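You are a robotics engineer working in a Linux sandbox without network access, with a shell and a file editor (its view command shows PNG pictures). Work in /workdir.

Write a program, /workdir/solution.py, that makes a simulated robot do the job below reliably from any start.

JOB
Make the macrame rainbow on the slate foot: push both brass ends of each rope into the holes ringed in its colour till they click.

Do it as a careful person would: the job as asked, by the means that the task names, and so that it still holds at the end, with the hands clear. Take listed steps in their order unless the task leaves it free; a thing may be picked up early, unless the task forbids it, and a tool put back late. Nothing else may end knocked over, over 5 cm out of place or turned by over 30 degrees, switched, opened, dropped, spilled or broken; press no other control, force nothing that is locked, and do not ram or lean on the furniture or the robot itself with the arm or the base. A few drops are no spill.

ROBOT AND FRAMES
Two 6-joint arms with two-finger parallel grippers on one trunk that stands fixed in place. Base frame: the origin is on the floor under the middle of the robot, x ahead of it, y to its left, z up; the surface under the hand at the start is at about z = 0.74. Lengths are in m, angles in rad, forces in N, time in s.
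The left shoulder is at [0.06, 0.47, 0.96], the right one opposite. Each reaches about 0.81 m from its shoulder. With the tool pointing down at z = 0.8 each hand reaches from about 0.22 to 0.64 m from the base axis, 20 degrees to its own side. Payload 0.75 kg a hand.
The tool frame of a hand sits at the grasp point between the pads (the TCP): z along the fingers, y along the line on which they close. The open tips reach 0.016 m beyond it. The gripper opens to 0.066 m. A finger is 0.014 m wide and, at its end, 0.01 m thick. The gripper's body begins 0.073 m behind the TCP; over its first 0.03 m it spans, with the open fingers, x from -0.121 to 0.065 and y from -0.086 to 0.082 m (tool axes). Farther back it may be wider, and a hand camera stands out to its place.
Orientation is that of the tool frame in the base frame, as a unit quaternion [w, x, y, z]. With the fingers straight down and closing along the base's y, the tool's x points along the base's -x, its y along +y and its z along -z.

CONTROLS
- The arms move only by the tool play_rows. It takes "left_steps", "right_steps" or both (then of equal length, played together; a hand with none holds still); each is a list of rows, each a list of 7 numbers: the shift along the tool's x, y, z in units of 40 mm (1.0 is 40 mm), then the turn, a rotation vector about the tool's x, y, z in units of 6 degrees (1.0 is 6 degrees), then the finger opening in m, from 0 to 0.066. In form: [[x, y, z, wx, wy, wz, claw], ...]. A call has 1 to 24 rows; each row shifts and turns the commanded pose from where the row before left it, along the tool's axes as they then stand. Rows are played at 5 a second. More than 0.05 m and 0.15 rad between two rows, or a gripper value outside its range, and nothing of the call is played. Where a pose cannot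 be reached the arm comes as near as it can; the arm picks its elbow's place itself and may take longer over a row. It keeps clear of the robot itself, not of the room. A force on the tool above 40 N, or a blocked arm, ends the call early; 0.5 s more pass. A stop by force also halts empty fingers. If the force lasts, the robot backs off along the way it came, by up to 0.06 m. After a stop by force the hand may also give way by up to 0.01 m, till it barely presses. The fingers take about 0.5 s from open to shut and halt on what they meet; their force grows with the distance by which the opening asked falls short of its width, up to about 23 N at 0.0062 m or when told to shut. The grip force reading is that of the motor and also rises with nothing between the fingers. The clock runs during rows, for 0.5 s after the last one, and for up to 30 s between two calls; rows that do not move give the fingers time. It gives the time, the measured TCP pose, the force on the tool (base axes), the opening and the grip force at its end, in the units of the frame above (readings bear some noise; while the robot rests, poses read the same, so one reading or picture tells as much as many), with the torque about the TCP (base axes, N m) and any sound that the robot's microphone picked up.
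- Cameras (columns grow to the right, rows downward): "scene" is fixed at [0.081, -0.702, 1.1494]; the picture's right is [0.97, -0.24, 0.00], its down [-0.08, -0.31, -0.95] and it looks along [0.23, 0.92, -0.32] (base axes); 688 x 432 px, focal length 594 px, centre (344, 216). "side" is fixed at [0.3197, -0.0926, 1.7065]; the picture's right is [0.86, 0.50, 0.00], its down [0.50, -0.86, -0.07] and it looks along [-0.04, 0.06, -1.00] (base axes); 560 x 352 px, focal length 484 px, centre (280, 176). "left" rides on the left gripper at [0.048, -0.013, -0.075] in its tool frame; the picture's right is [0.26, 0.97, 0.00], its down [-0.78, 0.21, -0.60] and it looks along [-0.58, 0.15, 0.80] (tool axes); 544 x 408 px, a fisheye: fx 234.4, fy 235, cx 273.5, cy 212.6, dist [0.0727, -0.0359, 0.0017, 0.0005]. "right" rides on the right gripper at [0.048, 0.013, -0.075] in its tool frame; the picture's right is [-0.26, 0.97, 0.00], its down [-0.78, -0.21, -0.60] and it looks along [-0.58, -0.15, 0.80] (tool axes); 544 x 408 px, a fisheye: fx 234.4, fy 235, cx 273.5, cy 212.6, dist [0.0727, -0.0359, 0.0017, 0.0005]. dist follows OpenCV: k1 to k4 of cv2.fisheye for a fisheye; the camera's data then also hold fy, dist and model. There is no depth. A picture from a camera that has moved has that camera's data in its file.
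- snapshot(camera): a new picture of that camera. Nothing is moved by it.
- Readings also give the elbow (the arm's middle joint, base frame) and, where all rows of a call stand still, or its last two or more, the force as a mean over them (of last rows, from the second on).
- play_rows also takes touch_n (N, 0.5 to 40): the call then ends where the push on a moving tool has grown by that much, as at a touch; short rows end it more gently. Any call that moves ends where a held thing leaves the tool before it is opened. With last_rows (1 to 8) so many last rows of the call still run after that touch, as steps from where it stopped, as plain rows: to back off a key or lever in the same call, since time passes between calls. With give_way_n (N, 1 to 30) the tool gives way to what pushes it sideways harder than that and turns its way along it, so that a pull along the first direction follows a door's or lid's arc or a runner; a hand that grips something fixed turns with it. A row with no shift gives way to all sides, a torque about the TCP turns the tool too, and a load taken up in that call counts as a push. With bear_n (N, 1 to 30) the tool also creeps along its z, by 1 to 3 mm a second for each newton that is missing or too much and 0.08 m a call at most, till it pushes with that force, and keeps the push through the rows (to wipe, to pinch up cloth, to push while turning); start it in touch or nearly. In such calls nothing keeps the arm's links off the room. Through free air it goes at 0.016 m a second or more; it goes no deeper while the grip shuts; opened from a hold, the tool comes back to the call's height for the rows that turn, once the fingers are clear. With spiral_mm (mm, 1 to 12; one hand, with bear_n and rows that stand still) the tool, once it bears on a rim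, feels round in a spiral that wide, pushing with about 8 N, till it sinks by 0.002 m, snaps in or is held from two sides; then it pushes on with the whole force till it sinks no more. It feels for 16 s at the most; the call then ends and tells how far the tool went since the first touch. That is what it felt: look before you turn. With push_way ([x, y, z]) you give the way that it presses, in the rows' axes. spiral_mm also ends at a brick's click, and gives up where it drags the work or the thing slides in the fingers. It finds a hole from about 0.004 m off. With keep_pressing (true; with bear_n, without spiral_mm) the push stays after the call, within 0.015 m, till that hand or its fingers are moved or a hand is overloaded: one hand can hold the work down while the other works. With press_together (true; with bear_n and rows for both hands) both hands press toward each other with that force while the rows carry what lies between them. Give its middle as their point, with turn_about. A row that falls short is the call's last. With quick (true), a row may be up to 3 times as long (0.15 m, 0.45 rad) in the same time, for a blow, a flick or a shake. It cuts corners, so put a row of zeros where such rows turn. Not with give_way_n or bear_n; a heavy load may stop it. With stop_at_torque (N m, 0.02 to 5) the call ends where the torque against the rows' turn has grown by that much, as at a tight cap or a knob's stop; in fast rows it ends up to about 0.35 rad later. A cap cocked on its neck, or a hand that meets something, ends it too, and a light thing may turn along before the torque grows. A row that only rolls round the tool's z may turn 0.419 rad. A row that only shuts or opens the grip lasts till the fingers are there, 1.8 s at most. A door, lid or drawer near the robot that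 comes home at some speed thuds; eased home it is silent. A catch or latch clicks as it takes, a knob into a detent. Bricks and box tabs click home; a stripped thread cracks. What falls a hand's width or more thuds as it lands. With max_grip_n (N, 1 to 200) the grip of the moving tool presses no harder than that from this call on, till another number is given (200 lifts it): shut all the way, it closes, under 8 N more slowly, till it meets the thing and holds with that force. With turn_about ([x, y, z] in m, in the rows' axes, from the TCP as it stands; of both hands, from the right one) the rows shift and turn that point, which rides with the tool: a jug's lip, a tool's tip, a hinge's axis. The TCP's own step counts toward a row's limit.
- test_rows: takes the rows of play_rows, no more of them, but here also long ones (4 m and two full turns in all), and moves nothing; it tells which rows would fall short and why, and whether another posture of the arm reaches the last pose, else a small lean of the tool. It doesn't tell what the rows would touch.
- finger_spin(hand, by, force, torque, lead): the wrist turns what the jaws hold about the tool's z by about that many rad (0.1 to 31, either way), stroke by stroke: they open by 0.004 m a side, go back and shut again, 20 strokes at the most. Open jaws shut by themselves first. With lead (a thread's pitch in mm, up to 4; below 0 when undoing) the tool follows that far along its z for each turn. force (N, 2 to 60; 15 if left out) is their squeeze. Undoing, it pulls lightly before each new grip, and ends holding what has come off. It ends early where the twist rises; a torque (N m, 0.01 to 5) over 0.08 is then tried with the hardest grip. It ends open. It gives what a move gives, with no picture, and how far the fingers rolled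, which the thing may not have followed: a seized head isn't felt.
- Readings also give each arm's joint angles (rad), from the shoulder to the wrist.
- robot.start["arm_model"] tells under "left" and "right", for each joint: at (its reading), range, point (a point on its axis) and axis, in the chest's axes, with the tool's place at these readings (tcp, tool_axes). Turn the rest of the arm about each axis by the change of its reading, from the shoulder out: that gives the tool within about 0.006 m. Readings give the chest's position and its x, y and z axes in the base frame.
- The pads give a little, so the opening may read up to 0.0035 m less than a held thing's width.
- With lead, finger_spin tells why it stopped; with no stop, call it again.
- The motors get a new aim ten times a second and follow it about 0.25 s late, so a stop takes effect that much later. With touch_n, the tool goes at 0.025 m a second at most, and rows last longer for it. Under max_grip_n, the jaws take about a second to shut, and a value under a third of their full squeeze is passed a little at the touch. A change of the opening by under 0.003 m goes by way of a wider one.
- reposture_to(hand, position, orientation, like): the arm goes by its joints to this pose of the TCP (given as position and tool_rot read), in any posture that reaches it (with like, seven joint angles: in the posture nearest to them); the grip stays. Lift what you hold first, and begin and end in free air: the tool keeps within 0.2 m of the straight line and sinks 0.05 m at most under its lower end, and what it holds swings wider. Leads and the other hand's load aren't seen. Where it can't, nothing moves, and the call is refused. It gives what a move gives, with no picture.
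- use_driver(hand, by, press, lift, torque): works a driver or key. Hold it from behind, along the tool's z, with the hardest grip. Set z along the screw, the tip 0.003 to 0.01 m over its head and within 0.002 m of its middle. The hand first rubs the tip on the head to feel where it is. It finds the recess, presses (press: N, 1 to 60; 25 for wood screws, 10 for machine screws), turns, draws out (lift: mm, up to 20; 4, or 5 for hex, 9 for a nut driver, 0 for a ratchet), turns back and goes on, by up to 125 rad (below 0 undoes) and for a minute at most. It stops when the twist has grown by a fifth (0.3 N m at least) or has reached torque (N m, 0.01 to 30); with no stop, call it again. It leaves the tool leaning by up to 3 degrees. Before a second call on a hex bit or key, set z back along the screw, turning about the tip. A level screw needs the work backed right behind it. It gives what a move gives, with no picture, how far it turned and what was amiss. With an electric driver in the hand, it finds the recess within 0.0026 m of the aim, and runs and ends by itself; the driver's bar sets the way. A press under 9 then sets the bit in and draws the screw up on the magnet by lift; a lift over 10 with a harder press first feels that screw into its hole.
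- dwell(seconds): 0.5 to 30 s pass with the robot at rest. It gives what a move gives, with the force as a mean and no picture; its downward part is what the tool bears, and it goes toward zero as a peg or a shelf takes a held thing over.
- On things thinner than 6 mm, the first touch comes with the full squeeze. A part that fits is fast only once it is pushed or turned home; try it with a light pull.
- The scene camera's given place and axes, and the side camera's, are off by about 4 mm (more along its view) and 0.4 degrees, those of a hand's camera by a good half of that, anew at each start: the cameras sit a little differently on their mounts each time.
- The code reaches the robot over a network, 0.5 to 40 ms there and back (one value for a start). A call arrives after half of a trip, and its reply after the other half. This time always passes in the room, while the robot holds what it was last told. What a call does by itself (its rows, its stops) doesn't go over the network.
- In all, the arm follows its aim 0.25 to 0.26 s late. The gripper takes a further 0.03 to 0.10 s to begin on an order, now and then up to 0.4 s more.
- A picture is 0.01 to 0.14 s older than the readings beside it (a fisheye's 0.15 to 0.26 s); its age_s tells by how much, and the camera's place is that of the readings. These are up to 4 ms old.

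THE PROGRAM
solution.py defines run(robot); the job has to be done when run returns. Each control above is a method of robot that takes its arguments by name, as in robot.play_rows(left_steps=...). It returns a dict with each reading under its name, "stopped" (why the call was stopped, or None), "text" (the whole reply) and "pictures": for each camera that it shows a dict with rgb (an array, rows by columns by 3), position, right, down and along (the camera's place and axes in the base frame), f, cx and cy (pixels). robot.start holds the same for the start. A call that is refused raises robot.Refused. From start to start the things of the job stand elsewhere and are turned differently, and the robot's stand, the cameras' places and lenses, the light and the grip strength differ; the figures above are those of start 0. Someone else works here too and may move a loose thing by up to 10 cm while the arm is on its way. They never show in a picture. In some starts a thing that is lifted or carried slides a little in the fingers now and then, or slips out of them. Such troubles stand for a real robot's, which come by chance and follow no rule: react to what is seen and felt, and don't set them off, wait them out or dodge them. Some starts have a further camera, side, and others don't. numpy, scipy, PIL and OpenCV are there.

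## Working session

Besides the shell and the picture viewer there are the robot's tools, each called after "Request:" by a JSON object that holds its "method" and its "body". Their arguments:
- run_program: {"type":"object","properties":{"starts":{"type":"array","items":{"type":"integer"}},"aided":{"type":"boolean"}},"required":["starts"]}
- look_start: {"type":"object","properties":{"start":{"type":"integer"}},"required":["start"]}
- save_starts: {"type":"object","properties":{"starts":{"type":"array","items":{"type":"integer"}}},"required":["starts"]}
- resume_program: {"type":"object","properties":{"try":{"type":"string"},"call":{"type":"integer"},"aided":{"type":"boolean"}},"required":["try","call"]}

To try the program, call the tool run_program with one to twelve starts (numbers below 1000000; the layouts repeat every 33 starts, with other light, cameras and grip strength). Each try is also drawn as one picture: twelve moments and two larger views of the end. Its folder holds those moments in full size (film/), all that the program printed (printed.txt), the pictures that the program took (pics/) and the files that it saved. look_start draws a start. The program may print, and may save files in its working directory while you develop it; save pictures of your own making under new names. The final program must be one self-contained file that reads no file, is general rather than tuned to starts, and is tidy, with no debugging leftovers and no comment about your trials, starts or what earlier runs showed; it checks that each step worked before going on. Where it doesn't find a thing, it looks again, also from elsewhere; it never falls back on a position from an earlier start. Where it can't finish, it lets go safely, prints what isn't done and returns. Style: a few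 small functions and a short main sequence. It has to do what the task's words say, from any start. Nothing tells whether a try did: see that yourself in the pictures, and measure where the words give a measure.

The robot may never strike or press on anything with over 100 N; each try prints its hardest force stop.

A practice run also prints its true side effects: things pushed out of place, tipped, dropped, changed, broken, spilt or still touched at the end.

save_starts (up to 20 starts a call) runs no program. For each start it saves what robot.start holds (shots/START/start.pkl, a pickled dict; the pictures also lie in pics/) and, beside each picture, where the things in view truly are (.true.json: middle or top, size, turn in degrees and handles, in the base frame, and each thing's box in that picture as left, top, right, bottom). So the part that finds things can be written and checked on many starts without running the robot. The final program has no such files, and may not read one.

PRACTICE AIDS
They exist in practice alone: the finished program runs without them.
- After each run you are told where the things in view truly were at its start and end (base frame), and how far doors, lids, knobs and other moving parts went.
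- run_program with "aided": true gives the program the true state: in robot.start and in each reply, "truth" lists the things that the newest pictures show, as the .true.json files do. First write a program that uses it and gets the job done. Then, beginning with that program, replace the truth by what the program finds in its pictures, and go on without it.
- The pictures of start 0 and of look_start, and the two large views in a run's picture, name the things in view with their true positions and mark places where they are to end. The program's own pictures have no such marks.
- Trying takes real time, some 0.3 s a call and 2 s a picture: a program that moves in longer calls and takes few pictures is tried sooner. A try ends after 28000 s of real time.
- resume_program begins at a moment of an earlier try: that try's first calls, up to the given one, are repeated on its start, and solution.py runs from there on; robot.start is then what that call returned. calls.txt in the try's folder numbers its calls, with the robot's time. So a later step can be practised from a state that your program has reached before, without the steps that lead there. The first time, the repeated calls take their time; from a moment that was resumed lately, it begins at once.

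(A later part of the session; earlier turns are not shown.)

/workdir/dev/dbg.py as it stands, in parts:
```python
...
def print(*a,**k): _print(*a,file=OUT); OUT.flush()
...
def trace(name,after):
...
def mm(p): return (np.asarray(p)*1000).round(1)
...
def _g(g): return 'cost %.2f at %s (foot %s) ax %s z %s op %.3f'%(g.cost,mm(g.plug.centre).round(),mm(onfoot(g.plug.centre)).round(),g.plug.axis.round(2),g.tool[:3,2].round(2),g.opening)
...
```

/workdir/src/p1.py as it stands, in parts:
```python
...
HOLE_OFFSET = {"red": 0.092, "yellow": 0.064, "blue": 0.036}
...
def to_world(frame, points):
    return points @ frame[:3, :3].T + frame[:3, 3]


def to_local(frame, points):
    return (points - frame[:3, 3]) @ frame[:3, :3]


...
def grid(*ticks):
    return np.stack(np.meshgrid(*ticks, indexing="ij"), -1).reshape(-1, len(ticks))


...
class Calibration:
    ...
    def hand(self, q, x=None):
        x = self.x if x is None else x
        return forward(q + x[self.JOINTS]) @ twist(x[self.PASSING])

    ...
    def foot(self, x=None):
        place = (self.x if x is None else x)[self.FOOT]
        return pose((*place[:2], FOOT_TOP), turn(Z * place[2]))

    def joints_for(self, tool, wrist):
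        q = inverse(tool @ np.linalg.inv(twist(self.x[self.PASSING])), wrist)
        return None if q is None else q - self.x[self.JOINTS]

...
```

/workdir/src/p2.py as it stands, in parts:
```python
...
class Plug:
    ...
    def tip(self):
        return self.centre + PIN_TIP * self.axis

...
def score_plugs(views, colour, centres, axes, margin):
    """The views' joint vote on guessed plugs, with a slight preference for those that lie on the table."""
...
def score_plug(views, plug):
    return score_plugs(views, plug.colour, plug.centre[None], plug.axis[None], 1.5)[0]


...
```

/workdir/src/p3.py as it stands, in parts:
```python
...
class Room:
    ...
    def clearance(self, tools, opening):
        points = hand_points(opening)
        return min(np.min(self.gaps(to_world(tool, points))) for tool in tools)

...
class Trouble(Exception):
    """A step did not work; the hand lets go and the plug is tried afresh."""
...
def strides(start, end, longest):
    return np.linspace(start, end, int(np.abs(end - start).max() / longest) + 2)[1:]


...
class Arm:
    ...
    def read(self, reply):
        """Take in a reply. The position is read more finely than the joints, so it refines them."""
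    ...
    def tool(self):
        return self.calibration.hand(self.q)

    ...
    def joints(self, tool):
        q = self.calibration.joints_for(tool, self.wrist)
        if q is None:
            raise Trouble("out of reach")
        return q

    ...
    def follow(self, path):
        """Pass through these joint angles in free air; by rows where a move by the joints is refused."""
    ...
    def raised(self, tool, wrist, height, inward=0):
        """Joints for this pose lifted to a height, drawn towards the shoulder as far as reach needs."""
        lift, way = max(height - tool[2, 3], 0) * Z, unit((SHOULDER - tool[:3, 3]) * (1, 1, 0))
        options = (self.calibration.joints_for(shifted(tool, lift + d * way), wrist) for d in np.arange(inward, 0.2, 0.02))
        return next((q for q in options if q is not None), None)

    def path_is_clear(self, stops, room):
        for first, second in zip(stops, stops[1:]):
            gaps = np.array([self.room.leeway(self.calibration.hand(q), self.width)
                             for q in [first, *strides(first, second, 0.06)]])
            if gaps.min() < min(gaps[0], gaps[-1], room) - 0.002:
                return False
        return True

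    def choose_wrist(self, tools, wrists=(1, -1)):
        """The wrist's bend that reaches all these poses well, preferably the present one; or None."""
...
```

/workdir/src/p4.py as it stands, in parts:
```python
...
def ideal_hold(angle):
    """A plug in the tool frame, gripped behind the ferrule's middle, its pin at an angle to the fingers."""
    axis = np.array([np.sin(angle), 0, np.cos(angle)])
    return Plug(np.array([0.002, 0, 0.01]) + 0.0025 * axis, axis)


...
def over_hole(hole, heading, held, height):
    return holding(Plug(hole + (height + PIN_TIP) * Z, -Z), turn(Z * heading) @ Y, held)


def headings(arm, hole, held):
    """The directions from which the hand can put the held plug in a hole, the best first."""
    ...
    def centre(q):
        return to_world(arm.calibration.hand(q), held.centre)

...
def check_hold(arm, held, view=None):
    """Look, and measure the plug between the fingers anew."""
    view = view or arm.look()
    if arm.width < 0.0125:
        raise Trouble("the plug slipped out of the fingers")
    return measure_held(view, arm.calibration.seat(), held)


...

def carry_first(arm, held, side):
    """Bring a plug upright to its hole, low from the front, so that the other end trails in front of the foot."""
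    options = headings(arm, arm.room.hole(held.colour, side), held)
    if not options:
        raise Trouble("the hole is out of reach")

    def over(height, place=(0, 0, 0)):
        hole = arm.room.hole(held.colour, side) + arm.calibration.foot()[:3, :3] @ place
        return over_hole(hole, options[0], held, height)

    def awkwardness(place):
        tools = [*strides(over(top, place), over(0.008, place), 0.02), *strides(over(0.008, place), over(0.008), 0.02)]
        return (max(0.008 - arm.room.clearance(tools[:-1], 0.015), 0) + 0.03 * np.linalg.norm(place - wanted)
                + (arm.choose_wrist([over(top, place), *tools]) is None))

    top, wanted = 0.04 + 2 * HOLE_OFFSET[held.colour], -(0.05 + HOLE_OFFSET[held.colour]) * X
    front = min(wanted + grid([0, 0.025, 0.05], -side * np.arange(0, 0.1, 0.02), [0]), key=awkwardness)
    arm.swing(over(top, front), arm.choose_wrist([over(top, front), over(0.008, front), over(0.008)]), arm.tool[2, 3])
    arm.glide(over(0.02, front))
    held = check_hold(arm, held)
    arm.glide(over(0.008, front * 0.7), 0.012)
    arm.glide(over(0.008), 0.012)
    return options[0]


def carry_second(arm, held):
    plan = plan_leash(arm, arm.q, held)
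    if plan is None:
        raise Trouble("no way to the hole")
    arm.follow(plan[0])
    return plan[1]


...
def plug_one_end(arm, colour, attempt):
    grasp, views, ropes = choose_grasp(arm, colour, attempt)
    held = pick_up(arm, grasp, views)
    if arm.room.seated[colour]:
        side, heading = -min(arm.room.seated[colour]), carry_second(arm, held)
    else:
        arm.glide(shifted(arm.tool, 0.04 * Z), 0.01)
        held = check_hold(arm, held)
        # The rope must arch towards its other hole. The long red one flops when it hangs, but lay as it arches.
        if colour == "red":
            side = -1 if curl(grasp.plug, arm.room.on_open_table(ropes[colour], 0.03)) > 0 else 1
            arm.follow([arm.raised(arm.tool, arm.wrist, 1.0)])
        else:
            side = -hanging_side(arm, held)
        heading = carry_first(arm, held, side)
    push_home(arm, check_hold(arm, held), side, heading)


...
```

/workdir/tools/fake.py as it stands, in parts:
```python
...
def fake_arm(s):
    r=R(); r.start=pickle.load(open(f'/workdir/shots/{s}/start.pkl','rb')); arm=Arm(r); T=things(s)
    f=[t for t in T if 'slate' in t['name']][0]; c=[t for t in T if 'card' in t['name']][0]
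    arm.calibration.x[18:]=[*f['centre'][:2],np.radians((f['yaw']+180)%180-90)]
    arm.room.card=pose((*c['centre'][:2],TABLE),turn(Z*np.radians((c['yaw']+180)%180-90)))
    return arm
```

```bash
cd /workdir && cat dev/dbg.py; ls tools; cat tools/common.py tools/fake.py tools/t15.py tools/trouble.sh tools/brief.sh
```

```text
# ======== debugging (never in the final program)
import pickle,time,traceback,sys
np.set_printoptions(precision=4,suppress=True,linewidth=200)
LOG=[]; G={'stop':None}; OUT=open('trace.txt','w')
_print=print
def print(*a,**k): _print(*a,file=OUT); OUT.flush()
class Done(BaseException): pass
class Spy:
    def __init__(s,robot): s.r=robot; s.start=robot.start; s.Refused=robot.Refused; s.t=0; s.n=0; s.truth=robot.start.get('truth')
    def __getattr__(s,k):
        f=getattr(s.r,k)
        def g(**kw):
            try: r=f(**kw)
            except s.Refused as e: print('   [%d] REFUSED'%s.n,k,e); raise
            s.n+=1; s.t=r.get('time_s',s.t)
            if k=='snapshot': s.truth=r.get('truth')
            ex={a:b for a,b in r.items() if b and not a.startswith(('left','right_','chest','right j','text','head','time','truth','pict','stops so'))}
            if 'bear_n' in kw: print('   [%d] bear F %s z %.4f'%(s.n,r['right_ft_force'],r['right_position'][2]))
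            if ex: print('   [%d %.1f %s]'%(s.n,s.t,k),str(ex)[:200])
            return r
        return g
def say(*a): r=G['robot']; print('[%d %.0fs v%d]'%(r.n,r.t,len(LOG)-1),*a)
_sight=Calibration.sight_foot
def sight(s,v): v.rings=_sight(s,v); return v.rings
Calibration.sight_foot=sight
_look=Arm.look
def look(s):
    G['arm']=s; before=s.calibration.x[18:].copy()
    v=_look(s); c=s.calibration
    v.truth=s.robot.truth; v.index=len(LOG)
    cam=dict(v.picture); cam['rgb']=cv2.imencode('.png',cam['rgb'])[1]
    LOG.append(dict(cam=cam,pose=v.pose,seat=c.seat(),op=s.width,foot=c.foot(),card=s.room.card,truth=s.robot.truth,q=s.q,tool=s.tool,rings=getattr(v,'rings',0),call=s.robot.n,t=s.robot.t,x=c.x.copy(),seated={k:set(x) for k,x in s.room.seated.items()},fn=[f.name for f in traceback.extract_stack()[-5:-1]]))
    if before[0] and np.linalg.norm(before[:2]-c.x[18:20])>0.012: say('FOOT MOVED',before,c.x[18:])
    for t in v.truth or []:
        if 'slate' in t['name']: G['foot']=t
    return v
Arm.look=look
def trace(name,after):
    f=globals()[name]
    def g(*a,**k):
        t=time.time(); r=f(*a,**k); m=after(r,*a)
        if m is not None: say(name,m,'(%.1fs)'%(time.time()-t))
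        G['n']=G.get('n',0)+(name=='recover')
        if G['n']>=G.get('max',3) or G['stop'] and G['stop'](name): raise Done
        return r
    globals()[name]=g
def onfoot(p): return to_local(G['arm'].calibration.foot(),p)
def mm(p): return (np.asarray(p)*1000).round(1)
def _hold(r,arm,held,*a):
    LOG[-1].update(held=(r.centre,r.axis),guess=(held.centre,held.axis))
    tip=onfoot(to_world(arm.tool,r.tip()))
    return 'c %s ang %.1f yaw %.1f fit %.2f tip %s rings %s F %s w %.4f'%(mm(r.centre),np.degrees(np.arctan2(r.axis[0],r.axis[2])),np.degrees(r.axis[1]),r.score,mm(tip),LOG[-1]['rings'],arm.force.round(0),arm.width)
trace('check_hold',_hold)
def _ends(r,room,views,colour):
    LOG[-1]['survey']=[v.index for v in views]
    return colour+' '+' '.join('%.2f@%s%s'%(p.score,mm(p.centre).round(),p.axis.round(1)) for p in r)
trace('loose_ends',_ends)
def _g(g): return 'cost %.2f at %s (foot %s) ax %s z %s op %.3f'%(g.cost,mm(g.plug.centre).round(),mm(onfoot(g.plug.centre)).round(),g.plug.axis.round(2),g.tool[:3,2].round(2),g.opening)
trace('plan_grasp',lambda r,*a:'none' if r[0] is None else _g(r[0])+' wrist %d'%r[1])
trace('plan_drag',lambda r,*a:'none' if r[0] is None else _g(r[0])+' wrist %d shift %s'%r[1:])
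trace('lift_out',lambda r,*a:'side %d'%r[1])
trace('drag_clear',lambda r,*a:'done')
trace('pick_up',lambda r,arm,*a:'held %s ang %.0f fit %.2f w %.4f'%(mm(r.centre),np.degrees(np.arctan2(r.axis[0],r.axis[2])),r.score,arm.width))
trace('survey_foot',lambda r,arm:'foot %s card %s'%(arm.calibration.x[18:],None if arm.room.card is None else arm.room.card[:2,[3,0]].T.round(2).tolist()))
trace('carry',lambda r,arm,*a:'heading %.0f held %s ang %.0f fit %.2f'%(np.degrees(r[1]-arm.calibration.x[-1]),mm(r[0].centre),np.degrees(np.arctan2(r[0].axis[0],r[0].axis[2])),r[0].score))
trace('push_home',lambda r,*a:'OK')
trace('recover',lambda r,arm:'opening %.3f'%arm.width)
trace('inspect',lambda r,arm:arm.room.seated)
trace('press',lambda r,arm,held:'%s depth %.1f'%(r,1000*pin_depth(arm,held)))
trace('enter_hole',lambda r,arm,h,s,hd,p:'probe %.1f depth %.1f tip %s'%(p*1000,1000*pin_depth(arm,r),mm(onfoot(to_world(arm.tool,r.tip())))))
def mtrace(name):
    f=getattr(Arm,name)
    def g(s,tool,*a,**k):
        r=f(s,tool,*a,**k); d=twist_between(tool,s.tool)
        if traceback.extract_stack()[-2].name!='settle': say('    ',name,'miss',mm(s.tool[:3,3]-tool[:3,3]),np.degrees(d[3:]).round(1),'F',s.force.round(0))
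        return r
    setattr(Arm,name,g)
mtrace('glide'); mtrace('settle')
trace('refine_plug',lambda r,views,p,*a:'moved %s score %.2f close %.2f'%(mm(r.centre-p.centre),r.score,score_plugs(views[-1:],r.centre[None],r.axis[None],1.5)[0][0]) if traceback.extract_stack()[-3].name=='pick_up' else None)
_run=run
def run(robot):
    G['robot']=Spy(robot)
    try: _run(G['robot'])
    except Done: pass
    except Exception: traceback.print_exc(file=OUT)
    finally:
        pickle.dump(LOG,open('log.pkl','wb')); print('SEATED',G['arm'].room.seated); _print('SEATED',G['arm'].room.seated); OUT.close()
brief.sh
cache_first.py
cal1.py
cal2.py
cal3.py
cam.py
common.py
fake.py
fing.py
fing2.py
fric.py
herr.py
lay.py
mont.py
moves.py
multi.py
show.py
t1.py
t10.py
t11.py
t12.py
t13.py
t14.py
t15.py
t16.py
t17.py
t18.py
t19.py
t2.py
t20.py
t3.py
t4.py
t5.py
t6.py
t7.py
t8.py
t9.py
trouble.sh
import pickle,time,sys,glob,os
exec(''.join(open(f).read() for f in sorted(glob.glob('/workdir/src/p?.py'))))
sys.path.insert(0,'/workdir/tools'); from mont import mont
np.set_printoptions(precision=3,suppress=True,linewidth=200)
def load(run):
    L=pickle.load(open(f'/workdir/runs/{run}/log.pkl','rb'))
    for l in L:
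        if l['cam']['rgb'].ndim<3: l['cam']['rgb']=cv2.imdecode(l['cam']['rgb'],1)
    return L
def mkview(l):
    return View(l['cam'],l['pose']@np.linalg.inv(l['seat']),l['seat'],max(l['op'],0))
def truths(Ls,foot):
    """true plugs (centres in my frame) from log entries"""
    T={}; ft=None
    for l in Ls:
        for t in l['truth'] or []:
            if 'brass' in t['name']: T[(t['name'],tuple(np.round(t['centre'],2)))]=t
            if 'slate' in t['name']: ft=t
    Ft=pose(np.array(ft['centre'])+[0,0,0.016],turn(Z*np.radians((ft['yaw']+180)%180-90)))
    M=foot@np.linalg.inv(Ft)
    return [(t['name'].split()[0],to_world(M,np.array(t['centre'])),t['tilt']) for t in T.values()]
def draw(v,plugs,im=None):
    im=v.picture['rgb'][...,::-1].copy() if im is None else im
    for p in plugs:
        a,b=v.pixels(np.array([p.centre-0.013*p.axis,p.tip()])); c={'red':(0,0,255),'blue':(255,80,0),'yellow':(0,255,0)}.get(p.colour,(255,255,255))
        cv2.line(im,tuple((a*4).astype(int)),tuple((b*4).astype(int)),c,1,cv2.LINE_AA,2); cv2.circle(im,tuple((b*4).astype(int)),6,c,-1,cv2.LINE_AA,2)
    return im
exec(open('/workdir/tools/common.py').read())
import json
def things(s):
    T={}
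    for f in glob.glob(f'/workdir/shots/{s}/pics/*.true.json'):
        for t in json.load(open(f))['things']: T[(t['name'],tuple(t['centre']))]=t
    return list(T.values())
class R: pass
def fake_arm(s):
    r=R(); r.start=pickle.load(open(f'/workdir/shots/{s}/start.pkl','rb')); arm=Arm(r); T=things(s)
    f=[t for t in T if 'slate' in t['name']][0]; c=[t for t in T if 'card' in t['name']][0]
    arm.calibration.x[18:]=[*f['centre'][:2],np.radians((f['yaw']+180)%180-90)]
    arm.room.card=pose((*c['centre'][:2],TABLE),turn(Z*np.radians((c['yaw']+180)%180-90)))
    return arm
exec(open('/workdir/tools/fake.py').read())
def arm_at(run,k):
    L=load(run); l=L[k]; arm=fake_arm(int(run.split('start')[1])%33); arm.calibration.x=l['x'].copy(); arm.room.card=l['card']; arm.q=arm.command=l['q']; arm.width=l['op']; arm.room.seated=l['seated']
    return arm,L,l
if __name__=='__main__':
  for run,k,side in (('025_start5',16,-1),('025_start10',24,-1),('025_start10',37,-1),('025_start10',45,-1)):
    arm,L,l=arm_at(run,k); held=Plug(*l['held'],'red'); h=best_heading(arm,arm.room.hole('red',side),held)
    goal=over_hole(arm.room.hole('red',side),h,held,0.012); fr=lambda z:shifted(goal,z*Z-0.09*arm.calibration.foot()[:3,0])
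    def follow(path):
        c=arm.q; print('  from',c,forward(c)[:3,3])
        for g in path:
            for q in np.linspace(c,g,int(np.abs(g-c).max()/1.2)+2)[1:]: print('      ',q,forward(q)[:3,3],forward(q)[:3,2])
            c=g
    arm.follow=follow; print(run,k)
    arm.swing(fr(0.18),arm.choose_wrist([goal,fr(0.03),fr(0.18)]),least_height=1.0)
#!/bin/bash
# troubles of runs, each with the view number that follows
for r in "$@"; do echo "#### $r"; grep -A3 "rope: \|Error\|Not done" /workdir/runs/$r/trace.txt | grep "rope: \|Error\|Not done\|recover" | sed -e 's/ recover.*//; s/ rope:/:/' | tr '\n' ' ' | cut -c1-900; echo; done
#!/bin/bash
# key events of runs
for r in "$@"; do echo "#### $r"; grep -v "^$\|glide\|settle\|check_hold\|push_home OK\|survey_foot\|snap\|bear F" /workdir/runs/$r/trace.txt | sed -e 's/ ([0-9.]*s)$//; s/\[ /[/g; s/\. / /g; s/\.\]/]/g' | tr -s ' ' | cut -c1-170; done
```

```bash
cd /workdir && python - <<'E'
s=open('dev/dbg.py').read()
s=s.replace("""trace('plan_grasp',lambda r,*a:'none' if r[0] is None else _g(r[0])+' wrist %d'%r[1])
trace('plan_drag',lambda r,*a:'none' if r[0] is None else _g(r[0])+' wrist %d shift %s'%r[1:])
trace('lift_out',lambda r,*a:'side %d'%r[1])
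""","""trace('plan_grasp',lambda r,*a:'none' if r is None else _g(r)+' wrist %d'%r.wrist)
trace('plan_drag',lambda r,*a:'none' if r is None else _g(r[0])+' wrist %d shift %s'%(r[0].wrist,mm(r[1])))
trace('plan_rehang',lambda r,*a:'none' if r is None else _g(r[0])+' wrist %d shift %s'%(r[0].wrist,mm(r[1])))
trace('hanging_side',lambda r,*a:'side %d'%r)
trace('curl',lambda r,*a:'%.2f'%r)
""")
s=s.replace("""trace('carry',lambda r,arm,*a:'heading %.0f held %s ang %.0f fit %.2f'%(np.degrees(r[1]-arm.calibration.x[-1]),mm(r[0].centre),np.degrees(np.arctan2(r[0].axis[0],r[0].axis[2])),r[0].score))
""","""trace('carry_first',lambda r,arm,held,side:'heading %.0f side %d'%(np.degrees(r-arm.calibration.x[-1]),side))
trace('carry_second',lambda r,arm,*a:'heading %.0f'%(np.degrees(r-arm.calibration.x[-1])))
""")
s=s.replace("score_plugs(views[-1:],r.centre[None],r.axis[None],1.5)[0][0]","score_plug(views[-1:],r)")
open('dev/dbg.py','w').write(s)
s=open('src/p4.py').read()
s=s.replace("""            arm.follow([arm.raised(arm.tool, arm.wrist, 1.0)])
""","""            arm.rise(1.0)
""")
open('src/p4.py','w').write(s)
s=open('src/p3.py').read()
s=s.replace("""    def path_is_clear(self""","""    def rise(self, height):
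        q = self.raised(self.tool, self.wrist, height)
        if q is None:
            raise Trouble("out of reach")
        self.follow([q])

    def path_is_clear(self""")
open('src/p3.py','w').write(s)
E
cat > tools/t21.py <<'E'
exec(open('/workdir/tools/fake.py').read())
# carry_first reachability
for s in range(22):
  out=[]
  for colour in HOLE_OFFSET:
    for side in (1,-1):
      for ang in (50,62,72):
        arm=fake_arm(s)
        for c in HOLE_OFFSET:
            if c==colour: break
            arm.room.seated[c]={1,-1}
        held=ideal_hold(np.radians(ang)); held.colour=colour
        rec=[]
        def swing(tool,wrist,lh=0):
            if not wrist: raise Trouble('nowrist')
            arm.q=arm.calibration.joints_for(tool,wrist); rec.append(tool)
        def glide(tool,step=0): arm.joints(tool); rec.append(tool)
        arm.swing=swing; arm.glide=glide; check_hold=lambda a,h:h
        try:
            h=carry_first(arm,held,side)
            p=to_local(arm.calibration.foot(),to_world(rec[1],held.tip()))-side*HOLE_OFFSET[colour]*Y
            gap=arm.room.clearance([t for a,b in zip(rec,rec[1:]) for t in strides(a,b,0.02)][:-1],0.015)
            if gap<0.004 or abs(p[0]+0.05+HOLE_OFFSET[colour])>0.001 or abs(p[1])>0.001: out.append('%s%+d/%d h%.0f p%s gap%.0f'%(colour[0],side,ang,np.degrees(h-arm.calibration.x[-1]),(p[:2]*1000).round(),gap*1000))
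        except Trouble as e: out.append('%s%+d/%d !!%s'%(colour[0],side,ang,e))
  print(s,out,flush=True)
E
time python tools/t21.py
```

```text
0 ['r+1/72 h24 p[-92.   0.] gap24', 'r-1/62 h0 p[-117.    0.] gap26', 'r-1/72 h0 p[-92.  80.] gap10', 'y+1/72 h16 p[-89.  -0.] gap16', 'y-1/72 h-16 p[-89.  20.] gap15']
1 ['r+1/62 h0 p[-92.   0.] gap25', 'r+1/72 h0 p[-92.   0.] gap-7', 'r-1/50 h0 p[-117.   -0.] gap24', 'r-1/62 h0 p[-92.  40.] gap19', 'r-1/72 h0 p[-92.  -0.] gap-11', 'y+1/62 h20 p[-89.   0.] gap13', 'y+1/72 h16 p[-64.   0.] gap-2', 'y-1/62 h-20 p[-89.   0.] gap13', 'y-1/72 h-16 p[-64.  40.] gap-2', 'b+1/72 h16 p[-36.  -0.] gap8', 'b-1/72 h-16 p[-36.  80.] gap8']
2 ['r+1/50 h20 p[-117.  -20.] gap8', 'r+1/62 h20 p[-142.  -40.] gap9', 'r+1/72 h20 p[-92. -20.] gap10', 'r-1/72 h0 p[-92.  80.] gap10', 'y+1/72 h16 p[-89.   0.] gap13', 'y-1/72 h-16 p[-89.  40.] gap13']
3 ['r+1/72 h12 p[-92.   0.] gap10', 'r-1/72 h0 p[-92.  -0.] gap4', 'y+1/72 h16 p[-64.   0.] gap13', 'y-1/72 h-16 p[-64.  -0.] gap13', 'b+1/72 h16 p[-61.   0.] gap12', 'b-1/72 h-16 p[-61.  -0.] gap12']
4 ['r+1/62 h0 p[-117.    0.] gap27', 'r+1/72 h4 p[-92.   0.] gap2', 'r-1/72 h0 p[-92.  -0.] gap4', 'y+1/72 h16 p[-64. -40.] gap12', 'y-1/72 h-16 p[-64.   0.] gap13', 'b+1/72 h16 p[-61.   0.] gap12', 'b-1/72 h-16 p[-61.   0.] gap12']
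5 ['r+1/72 h0 p[-92.   0.] gap4', 'r-1/62 h0 p[-117.    0.] gap24', 'r-1/72 h0 p[-92.   0.] gap-2', 'y+1/72 h16 p[-64.   0.] gap13', 'y-1/72 h-16 p[-64.  40.] gap13', 'b+1/72 h16 p[-61.  -0.] gap12', 'b-1/72 h-16 p[-61.   0.] gap12']
6 ['r+1/62 h0 p[-117.  -20.] gap20', 'r+1/72 h0 p[-92. -80.] gap4', 'r-1/50 !!nowrist', 'r-1/62 !!nowrist', 'r-1/72 h0 p[-92.  -0.] gap28', 'y+1/50 !!nowrist', 'y+1/72 h16 p[-89. -40.] gap14', 'y-1/72 h-16 p[-89.   0.] gap16', 'b+1/50 h32 p[-86. -40.] gap24', 'b-1/72 h-16 p[-61.  -0.] gap17']
7 ['r+1/50 h4 p[-142.  -20.] gap10', 'r+1/62 h4 p[-142.  -20.] gap9', 'r+1/72 h4 p[-92. -20.] gap10', 'r-1/72 h0 p[-92.  80.] gap10', 'y+1/72 h16 p[-89.   0.] gap13', 'y-1/72 h-16 p[-89.   0.] gap12']
8 ['r+1/62 h0 p[-117.    0.] gap22', 'r+1/72 h4 p[-92.   0.] gap-2', 'r-1/62 h0 p[-92.   0.] gap20', 'r-1/72 h0 p[-92.  80.] gap-7', 'y+1/72 h16 p[-64.   0.] gap6', 'y-1/62 h-20 p[-89.   0.] gap13', 'y-1/72 h-16 p[-64.  60.] gap4', 'b+1/72 h16 p[-36.   0.] gap12', 'b-1/72 h-16 p[-36.   0.] gap12']
9 ['r+1/72 h0 p[-92.   0.] gap21', 'r-1/72 h0 p[-92.  -0.] gap18', 'y+1/72 h16 p[-89.   0.] gap13', 'y-1/72 h-16 p[-89.  -0.] gap13']
10 ['r+1/62 h0 p[-92.   0.] gap29', 'r+1/72 h4 p[-92.   0.] gap-6', 'r-1/62 h0 p[-92.   0.] gap29', 'r-1/72 h0 p[-92.   0.] gap-4', 'y+1/62 h20 p[-89.   0.] gap13', 'y+1/72 h16 p[-64.   0.] gap0', 'y-1/62 h-20 p[-89.   0.] gap13', 'y-1/72 h-16 p[-64.   0.] gap0', 'b+1/72 h16 p[-36.   0.] gap12', 'b-1/72 h-16 p[-36.   0.] gap12']
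11 ['r+1/72 h0 p[-117.    0.] gap16', 'r-1/62 h0 p[-117.    0.] gap25', 'r-1/72 h0 p[-92.  80.] gap10', 'y+1/72 h16 p[-89.   0.] gap16', 'y-1/72 h-16 p[-89.   0.] gap12']
12 ['r+1/62 h24 p[-117.    0.] gap24', 'r+1/72 h16 p[-92.   0.] gap-2', 'r-1/62 h0 p[-92.  -0.] gap24', 'r-1/72 h0 p[-92.  40.] gap-7', 'y+1/72 h16 p[-64.   0.] gap9', 'y-1/62 h-20 p[-114.   20.] gap18', 'y-1/72 h-16 p[-64.  20.] gap5', 'b+1/72 h16 p[-36.   0.] gap12', 'b-1/72 h-16 p[-36.  -0.] gap12']
13 ['r+1/62 h0 p[-92.  -0.] gap22', 'r+1/72 h0 p[-92. -80.] gap-7', 'r-1/62 h0 p[-117.    0.] gap19', 'r-1/72 h0 p[-92.   0.] gap-2', 'y+1/62 h20 p[-89.   0.] gap13', 'y+1/72 h16 p[-64. -80.] gap2', 'y-1/72 h-16 p[-64.   0.] gap4', 'b+1/72 h16 p[-36.  -0.] gap12', 'b-1/72 h-16 p[-36.   0.] gap12']
14 ['r+1/62 h0 p[-117.    0.] gap26', 'r+1/72 h0 p[-92. -80.] gap4', 'r-1/72 h0 p[-92.  -0.] gap4', 'y+1/72 h16 p[-64.   0.] gap13', 'y-1/72 h-16 p[-64.   0.] gap13', 'b+1/72 h16 p[-61.   0.] gap12', 'b-1/72 h-16 p[-61.   0.] gap12']
15 ['r+1/62 h0 p[-117.    0.] gap22', 'r+1/72 h0 p[-92. -80.] gap4', 'r-1/50 h0 p[-142.   60.] gap29', 'r-1/62 h0 p[-142.   20.] gap26', 'r-1/72 h0 p[-92.   0.] gap10', 'y+1/72 h16 p[-64.   0.] gap13', 'y-1/72 h-16 p[-64.   0.] gap13', 'b+1/72 h16 p[-61.   0.] gap12', 'b-1/72 h-16 p[-61.  -0.] gap12']
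16 ['r+1/62 h0 p[-117.   -0.] gap24', 'r+1/72 h0 p[-92. -60.] gap4', 'r-1/50 h0 p[-142.   40.] gap29', 'r-1/72 h0 p[-92.  -0.] gap18', 'y+1/72 h16 p[-64.  -0.] gap13', 'y-1/72 h-16 p[-89.   0.] gap13', 'b+1/72 h16 p[-86. -20.] gap14']
17 ['r+1/62 h0 p[-117.    0.] gap24', 'r+1/72 h4 p[-92.   0.] gap-2', 'r-1/62 h0 p[-117.    0.] gap21', 'r-1/72 h0 p[-92.  60.] gap-2', 'y+1/72 h16 p[-64.   0.] gap10', 'y-1/72 h-16 p[-64.  -0.] gap8', 'b+1/72 h16 p[-36.   0.] gap12', 'b-1/72 h-16 p[-36.  -0.] gap12']
18 ['r+1/72 h0 p[-92. -80.] gap12', 'r-1/50 !!nowrist', 'r-1/62 !!nowrist', 'r-1/72 h0 p[-92.  -0.] gap30', 'y+1/72 h16 p[-89.   0.] gap13', 'y-1/72 h-16 p[-89.   0.] gap13', 'b+1/50 h40 p[-86. -40.] gap25']
19 ['r+1/72 h4 p[-92.   0.] gap4', 'r-1/62 h0 p[-117.    0.] gap23', 'r-1/72 h0 p[-92.   0.] gap-2', 'y+1/72 h16 p[-64.   0.] gap13', 'y-1/72 h-16 p[-64.  40.] gap13', 'b+1/72 h16 p[-61.  -0.] gap12', 'b-1/72 h-16 p[-61.   0.] gap12']
20 ['r+1/72 h0 p[-117.    0.] gap22', 'r-1/50 h0 p[-142.   20.] gap29', 'r-1/72 h0 p[-117.    0.] gap29']
21 ['r+1/62 h0 p[-92.  -0.] gap23', 'r+1/72 h0 p[-92. -80.] gap-3', 'r-1/50 h0 p[-142.   20.] gap29', 'r-1/72 h0 p[-92.   0.] gap4', 'y+1/72 h16 p[-64. -80.] gap15', 'y-1/72 h-16 p[-64.   0.] gap13', 'b+1/72 h16 p[-61. -40.] gap15', 'b-1/72 h-16 p[-36.   0.] gap12']
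real	2m40.868s
user	2m36.258s
sys	0m0.848s
```

```bash
cd /workdir && cat > /tmp/a.py <<'E'
exec(open('/workdir/tools/fake.py').read())
for s,colour,side,ang in ((6,'red',-1,50),(6,'red',-1,62),(6,'yellow',1,50),(18,'red',-1,50)):
    arm=fake_arm(s); held=ideal_hold(np.radians(ang)); held.colour=colour
    if colour=='yellow': arm.room.seated['red']={1,-1}
    hole=arm.room.hole(colour,side); hs=headings(arm,hole,held); print(s,colour,side,ang,arm.calibration.x[18:],np.degrees(np.array(hs)-arm.calibration.x[-1]).round())
    for fr,h in ((0,0.008),(0.1,0.008),(0.14,0.008),(0.1,0.1),(0.1,0.16),(0.1,0.22),(0.14,0.22)):
        t=over_hole(hole-fr*arm.calibration.foot()[:3,0],hs[0],held,h)
        print('  ',fr,h,[arm.calibration.joints_for(t,w) for w in (1,-1)])
E
python /tmp/a.py; diff <(sed -n '/^def carry/,/^def pin_depth/p' src_bak_028/p4.py) /dev/null
```

```text
6 red -1 50 [ 0.49  -0.129  0.384] [  0.  -4.  -8. -12. -16.  16. -20.  20. -24.  24. -28.  28. -32.  32. -36.  36. -40.  40.]
   0 0.008 [array([ 0.554,  0.516,  2.014, -2.661,  0.284,  2.787]), array([ 0.554,  0.516,  2.014,  0.481, -0.284, -0.354])]
   0.1 0.008 [array([ 0.616,  0.344,  2.398, -2.758,  0.49 ,  2.95 ]), array([ 0.616,  0.344,  2.398,  0.383, -0.49 , -0.191])]
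   0.14 0.008 [array([ 0.655,  0.286,  2.539, -2.753,  0.572,  2.987]), array([ 0.655,  0.286,  2.539,  0.388, -0.572, -0.155])]
   0.1 0.1 [array([ 0.616,  0.035,  2.359, -2.126,  0.209,  2.287]), array([ 0.616,  0.035,  2.359,  1.015, -0.209, -0.855])]
   0.1 0.16 [array([ 0.616, -0.115,  2.276, -0.978,  0.214,  1.118]), array([ 0.616, -0.115,  2.276,  2.164, -0.214, -2.024])]
   0.1 0.22 [array([ 0.616, -0.215,  2.154, -0.489,  0.384,  0.609]), array([ 0.616, -0.215,  2.154,  2.653, -0.384, -2.533])]
   0.14 0.22 [array([ 0.655, -0.347,  2.274, -0.537,  0.413,  0.676]), array([ 0.655, -0.347,  2.274,  2.605, -0.413, -2.466])]
6 red -1 62 [ 0.49  -0.129  0.384] [  0.  -4.   4.  -8.   8. -12.  12. -16.  16. -20.  20. -24.  24. -28.  28. -32.  32. -36.  36. -40.  40.]
   0 0.008 [array([ 0.566,  0.579,  2.101, -2.867,  0.632,  3.004]), array([ 0.566,  0.579,  2.101,  0.275, -0.632, -0.137])]
   0.1 0.008 [None, array([ 0.639,  0.457,  2.469,  0.294, -0.875, -0.07 ])]
   0.14 0.008 [None, array([ 0.686,  0.429,  2.604,  0.323, -0.979, -0.039])]
   0.1 0.1 [array([ 0.639,  0.091,  2.475, -2.692,  0.537,  2.87 ]), array([ 0.639,  0.091,  2.475,  0.45 , -0.537, -0.271])]
   0.1 0.16 [array([ 0.639, -0.102,  2.415, -2.376,  0.327,  2.525]), array([ 0.639, -0.102,  2.415,  0.765, -0.327, -0.616])]
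   0.1 0.22 [array([ 0.639, -0.24 ,  2.311, -1.562,  0.224,  1.684]), array([ 0.639, -0.24 ,  2.311,  1.579, -0.224, -1.458])]
   0.14 0.22 [array([ 0.686, -0.374,  2.428, -1.48 ,  0.267,  1.623]), array([ 0.686, -0.374,  2.428,  1.661, -0.267, -1.519])]
6 yellow 1 50 [ 0.49  -0.129  0.384] [36. 40.  8.]
   0 0.008 [array([ 0.69 ,  0.606,  1.821,  2.054,  0.278, -2.282]), array([ 0.69 ,  0.606,  1.821, -1.088, -0.278,  0.86 ])]
   0.1 0.008 [array([ 0.783,  0.425,  2.214,  2.673,  0.396, -2.853]), array([ 0.783,  0.425,  2.214, -0.469, -0.396,  0.288])]
   0.14 0.008 [array([ 0.837,  0.363,  2.353,  2.835,  0.458, -2.979]), array([ 0.837,  0.363,  2.353, -0.306, -0.458,  0.163])]
   0.1 0.1 [array([ 0.783,  0.161,  2.179,  1.887,  0.184, -2.041]), array([ 0.783,  0.161,  2.179, -1.254, -0.184,  1.1  ])]
   0.1 0.16 [array([ 0.783,  0.031,  2.103,  0.876,  0.229, -1.012]), array([ 0.783,  0.031,  2.103, -2.266, -0.229,  2.13 ])]
   0.1 0.22 [array([ 0.783, -0.06 ,  1.989,  0.473,  0.392, -0.591]), array([ 0.783, -0.06 ,  1.989, -2.669, -0.392,  2.551])]
   0.14 0.22 [array([ 0.837, -0.176,  2.115,  0.386,  0.362, -0.477]), array([ 0.837, -0.176,  2.115, -2.755, -0.362,  2.665])]
18 red -1 50 [ 0.518 -0.153  0.209] [  0.  -4.   4.  -8.   8. -12. -16. -20.  20. -24.  24. -28.  28. -32.  32. -36.  36. -40.  40.]
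   0 0.008 [array([ 0.543,  0.521,  2.002, -2.285,  0.338,  2.533]), array([ 0.543,  0.521,  2.002,  0.857, -0.338, -0.608])]
   0.1 0.008 [array([ 0.659,  0.357,  2.367, -2.409,  0.521,  2.78 ]), array([ 0.659,  0.357,  2.367,  0.732, -0.521, -0.361])]
   0.14 0.008 [array([ 0.729,  0.303,  2.497, -2.394,  0.595,  2.84 ]), array([ 0.729,  0.303,  2.497,  0.747, -0.595, -0.302])]
   0.1 0.1 [array([ 0.659,  0.057,  2.329, -1.752,  0.345,  2.064]), array([ 0.659,  0.057,  2.329,  1.389, -0.345, -1.077])]
   0.1 0.16 [array([ 0.659, -0.089,  2.248, -1.141,  0.375,  1.414]), array([ 0.659, -0.089,  2.248,  2.   , -0.375, -1.727])]
   0.1 0.22 [array([ 0.659, -0.188,  2.128, -0.759,  0.505,  0.994]), array([ 0.659, -0.188,  2.128,  2.383, -0.505, -2.148])]
   0.14 0.22 [array([ 0.729, -0.306,  2.239, -0.806,  0.556,  1.077]), array([ 0.729, -0.306,  2.239,  2.336, -0.556, -2.065])]
1,36d0
< def carry(arm, held, side):
<     """Bring the held plug upright over its hole. Returns it as measured there, and the hand's heading.
< 
<     A first end comes in low from the front, so that the other one trails in front of the foot.
<     """
<     heading = best_heading(arm, arm.room.hole(held.colour, side), held)
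<     if heading is None:
<         raise Trouble("the hole is out of reach")
< 
<     def goal():
<         return over_hole(arm.room.hole(held.colour, side), heading, held, 0.012)
< 
<     def way_in(aside):
<         front = [shifted(goal(), arm.calibration.foot()[:3, :3] @ (-0.09, aside, height)) for height in (0.17, 0.03)]
<         return [*front, goal()]
< 
<     def tightness(aside):
<         tools = way_in(aside)
<         between = [tool for first, second in zip(tools, tools[1:]) for tool in strides(first, second, 0.02)]
<         return max(0.008 - arm.room.clearance(between[:-1], 0.015), 0) + 0.03 * abs(aside)
< 
<     if arm.room.seated[held.colour]:
<         path = leash_path(arm, arm.q, held, goal())
<         if path is None:
<             raise Trouble("no way to the hole")
<         arm.follow(path)
<     else:
<         high, low, _ = tools = way_in(min(np.arange(0, 0.1, 0.015) * -side, key=tightness))
<         arm.swing(high, arm.choose_wrist(tools))
<         arm.glide(low)
<         held = check_hold(arm, held)
<         arm.glide(goal(), 0.012)
<     return check_hold(arm, held), heading
< 
< 
< def pin_depth(arm, held):
```

```bash
cd /workdir && python - <<'E'
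s=open('src/p4.py').read()
a=s.index('def carry_first'); b=s.index('def carry_second')
s=s[:a]+'''def plan_landing(arm, hole, heading, held, side):
    """How to let a hanging rope down in front of its hole: the joint angles from above down to there."""
    offset, axes, options = HOLE_OFFSET[held.colour], arm.calibration.foot()[:3, :3], []
    for share, aside, wrist in grid([1, 0.8, 0.6, 0.4], np.arange(0, 0.1, 0.02), [1, -1]):
        front = hole - axes @ (share * (0.05 + offset), side * aside, 0)
        down = [over_hole(front, heading, held, height) for height in np.linspace(0.04 + 2 * offset, 0.02, 5)]
        way_in = strides(down[-1], over_hole(hole, heading, held, 0.008), 0.02)
        path = [arm.calibration.joints_for(tool, wrist) for tool in down]
        if all(q is not None for q in path) and arm.choose_wrist([down[-1], way_in[-1]], [wrist]):
            tight = max(0.008 - arm.room.clearance([*down, *way_in[:-1]], 0.015), 0)
            travel = np.abs(np.diff([arm.q, *path], axis=0)).max(1) @ (0.3, 1, 1, 1, 1)
            options.append((30 * tight + 0.15 * (1 - share) + aside + 0.01 * travel, path))
    return min(options, key=lambda option: option[0])[1] if options else None


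def carry_first(arm, held, side):
    """Bring a plug upright to its hole, low from the front, so that the other end trails in front of the foot."""
    for heading in headings(arm, arm.room.hole(held.colour, side), held):
        if path := plan_landing(arm, arm.room.hole(held.colour, side), heading, held, side):
            break
    else:
        raise Trouble("the hole is out of reach")
    arm.swing(arm.calibration.hand(path[0]), np.sign(path[0][4]), least_height=arm.tool[2, 3])
    arm.follow(path[1:])
    held = check_hold(arm, held)
    hole = arm.room.hole(held.colour, side)
    front = (to_world(arm.tool, held.tip()) - hole) * (1, 1, 0)
    for share in (0.7, 0):
        arm.glide(over_hole(hole + share * front, heading, held, 0.008), 0.012)
    return heading


'''+s[b:]
open('src/p4.py','w').write(s)
E
cat > tools/t21.py <<'E'
exec(open('/workdir/tools/fake.py').read())
from multiprocessing import Pool
# carry_first reachability
def one(s):
  global check_hold
  out=[]
  for colour in HOLE_OFFSET:
    for side in (1,-1):
      for ang in (46,54,62,70):
        arm=fake_arm(s)
        for c in HOLE_OFFSET:
            if c==colour: break
            arm.room.seated[c]={1,-1}
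        held=ideal_hold(np.radians(ang)); held.colour=colour
        rec=[]; tr=[]
        def swing(tool,wrist,least_height=0):
            if not wrist: raise Trouble('nowrist')
            arm.q=arm.calibration.joints_for(tool,wrist); rec.append(tool)
        def follow(path): tr.append(np.abs(np.diff([arm.q,*path],axis=0)).max(1).sum()); arm.q=path[-1]; rec.append(arm.tool)
        def glide(tool,step=0): arm.joints(tool); rec.append(tool)
        arm.swing=swing; arm.glide=glide; arm.follow=follow; check_hold=lambda a,h:h
        try:
            h=carry_first(arm,held,side)
            p=to_local(arm.calibration.foot(),to_world(rec[1],held.tip()))-side*HOLE_OFFSET[colour]*Y
            gap=arm.room.clearance([t for a,b in zip(rec,rec[1:]) for t in strides(a,b,0.02)][:-1],0.015)
            if gap<0.004 or abs(p[0]+0.05+HOLE_OFFSET[colour])>0.03 or abs(p[1])>0.03 or tr[0]>2.5: out.append('%s%+d/%d h%.0f p%s gap%.0f tr%.1f'%(colour[0],side,ang,np.degrees(h-arm.calibration.x[-1]),(p[:2]*1000).round(),gap*1000,tr[0]))
        except Trouble as e: out.append('%s%+d/%d !!%s'%(colour[0],side,ang,e))
  return s,out
for r in Pool(4).imap(one,range(22)): print(*r,flush=True)
E
nproc; time OMP_NUM_THREADS=1 python tools/t21.py
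```

```text
2
0 ['r-1/70 h0 p[-85.   0.] gap11 tr0.5']
1 ['r+1/70 h0 p[-57.   0.] gap6 tr0.5', 'r-1/70 h0 p[-57.   0.] gap1 tr0.8', 'y+1/70 h16 p[-68.   0.] gap2 tr0.5', 'y-1/70 h-16 p[-46.   0.] gap6 tr0.4', 'b+1/70 h16 p[-52.   0.] gap6 tr0.3', 'b-1/70 h-16 p[-52.  -0.] gap6 tr0.2']
2 ['r+1/46 h20 p[-142.  -40.] gap8 tr0.6', 'r+1/54 h20 p[-142.  -40.] gap8 tr0.7', 'r+1/62 h20 p[-142.  -40.] gap9 tr0.7']
3 []
4 ['r+1/70 h0 p[-85.   0.] gap12 tr0.5', 'r-1/70 h0 p[-85.  -0.] gap13 tr0.7']
5 ['r-1/70 h0 p[-85.   0.] gap6 tr0.8']
6 ['r+1/70 h0 p[-85. -20.] gap6 tr0.8']
7 []
8 ['r+1/70 h0 p[-85.   0.] gap6 tr0.4', 'r-1/70 h0 p[-57.  -0.] gap4 tr0.7', 'y+1/70 h16 p[-68.   0.] gap9 tr0.4', 'y-1/70 h-16 p[-68.  -0.] gap6 tr0.4']
9 []
10 ['r+1/70 h4 p[-57.   0.] gap9 tr0.5', 'r-1/70 h0 p[-57.   0.] gap11 tr0.7', 'y+1/70 h16 p[-68.   0.] gap6 tr0.4', 'y-1/70 h-16 p[-68.  -0.] gap6 tr0.4']
11 ['r-1/70 h0 p[-85.   0.] gap8 tr0.7']
12 ['r+1/70 h20 p[-85.  -0.] gap7 tr0.6', 'r-1/70 h0 p[-57.   0.] gap6 tr0.7', 'y-1/70 h-16 p[-68.  -0.] gap6 tr0.4']
13 ['r+1/70 h0 p[-57.   0.] gap6 tr0.5', 'r-1/70 h0 p[-85.  -0.] gap6 tr0.8', 'y+1/70 h16 p[-68.   0.] gap6 tr0.5', 'y-1/70 h-16 p[-68.  -0.] gap6 tr0.4']
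14 ['r+1/70 h0 p[-85.  -0.] gap12 tr0.6', 'r-1/70 h0 p[-85.  -0.] gap13 tr0.9']
15 ['r+1/70 h0 p[-85.   0.] gap6 tr0.6']
16 ['r+1/70 h0 p[-85.   0.] gap7 tr0.6']
17 ['r+1/70 h0 p[-85.   0.] gap7 tr0.5', 'r-1/70 h0 p[-85.  -0.] gap6 tr0.7', 'y-1/70 h-16 p[-68.  -0.] gap12 tr0.4']
18 ['b+1/46 !!the hole is out of reach']
19 ['r-1/70 h0 p[-85.   0.] gap6 tr0.8']
20 []
21 ['r+1/70 h0 p[-57.  -0.] gap6 tr0.6']
real	2m45.388s
user	5m23.512s
sys	0m1.049s
```

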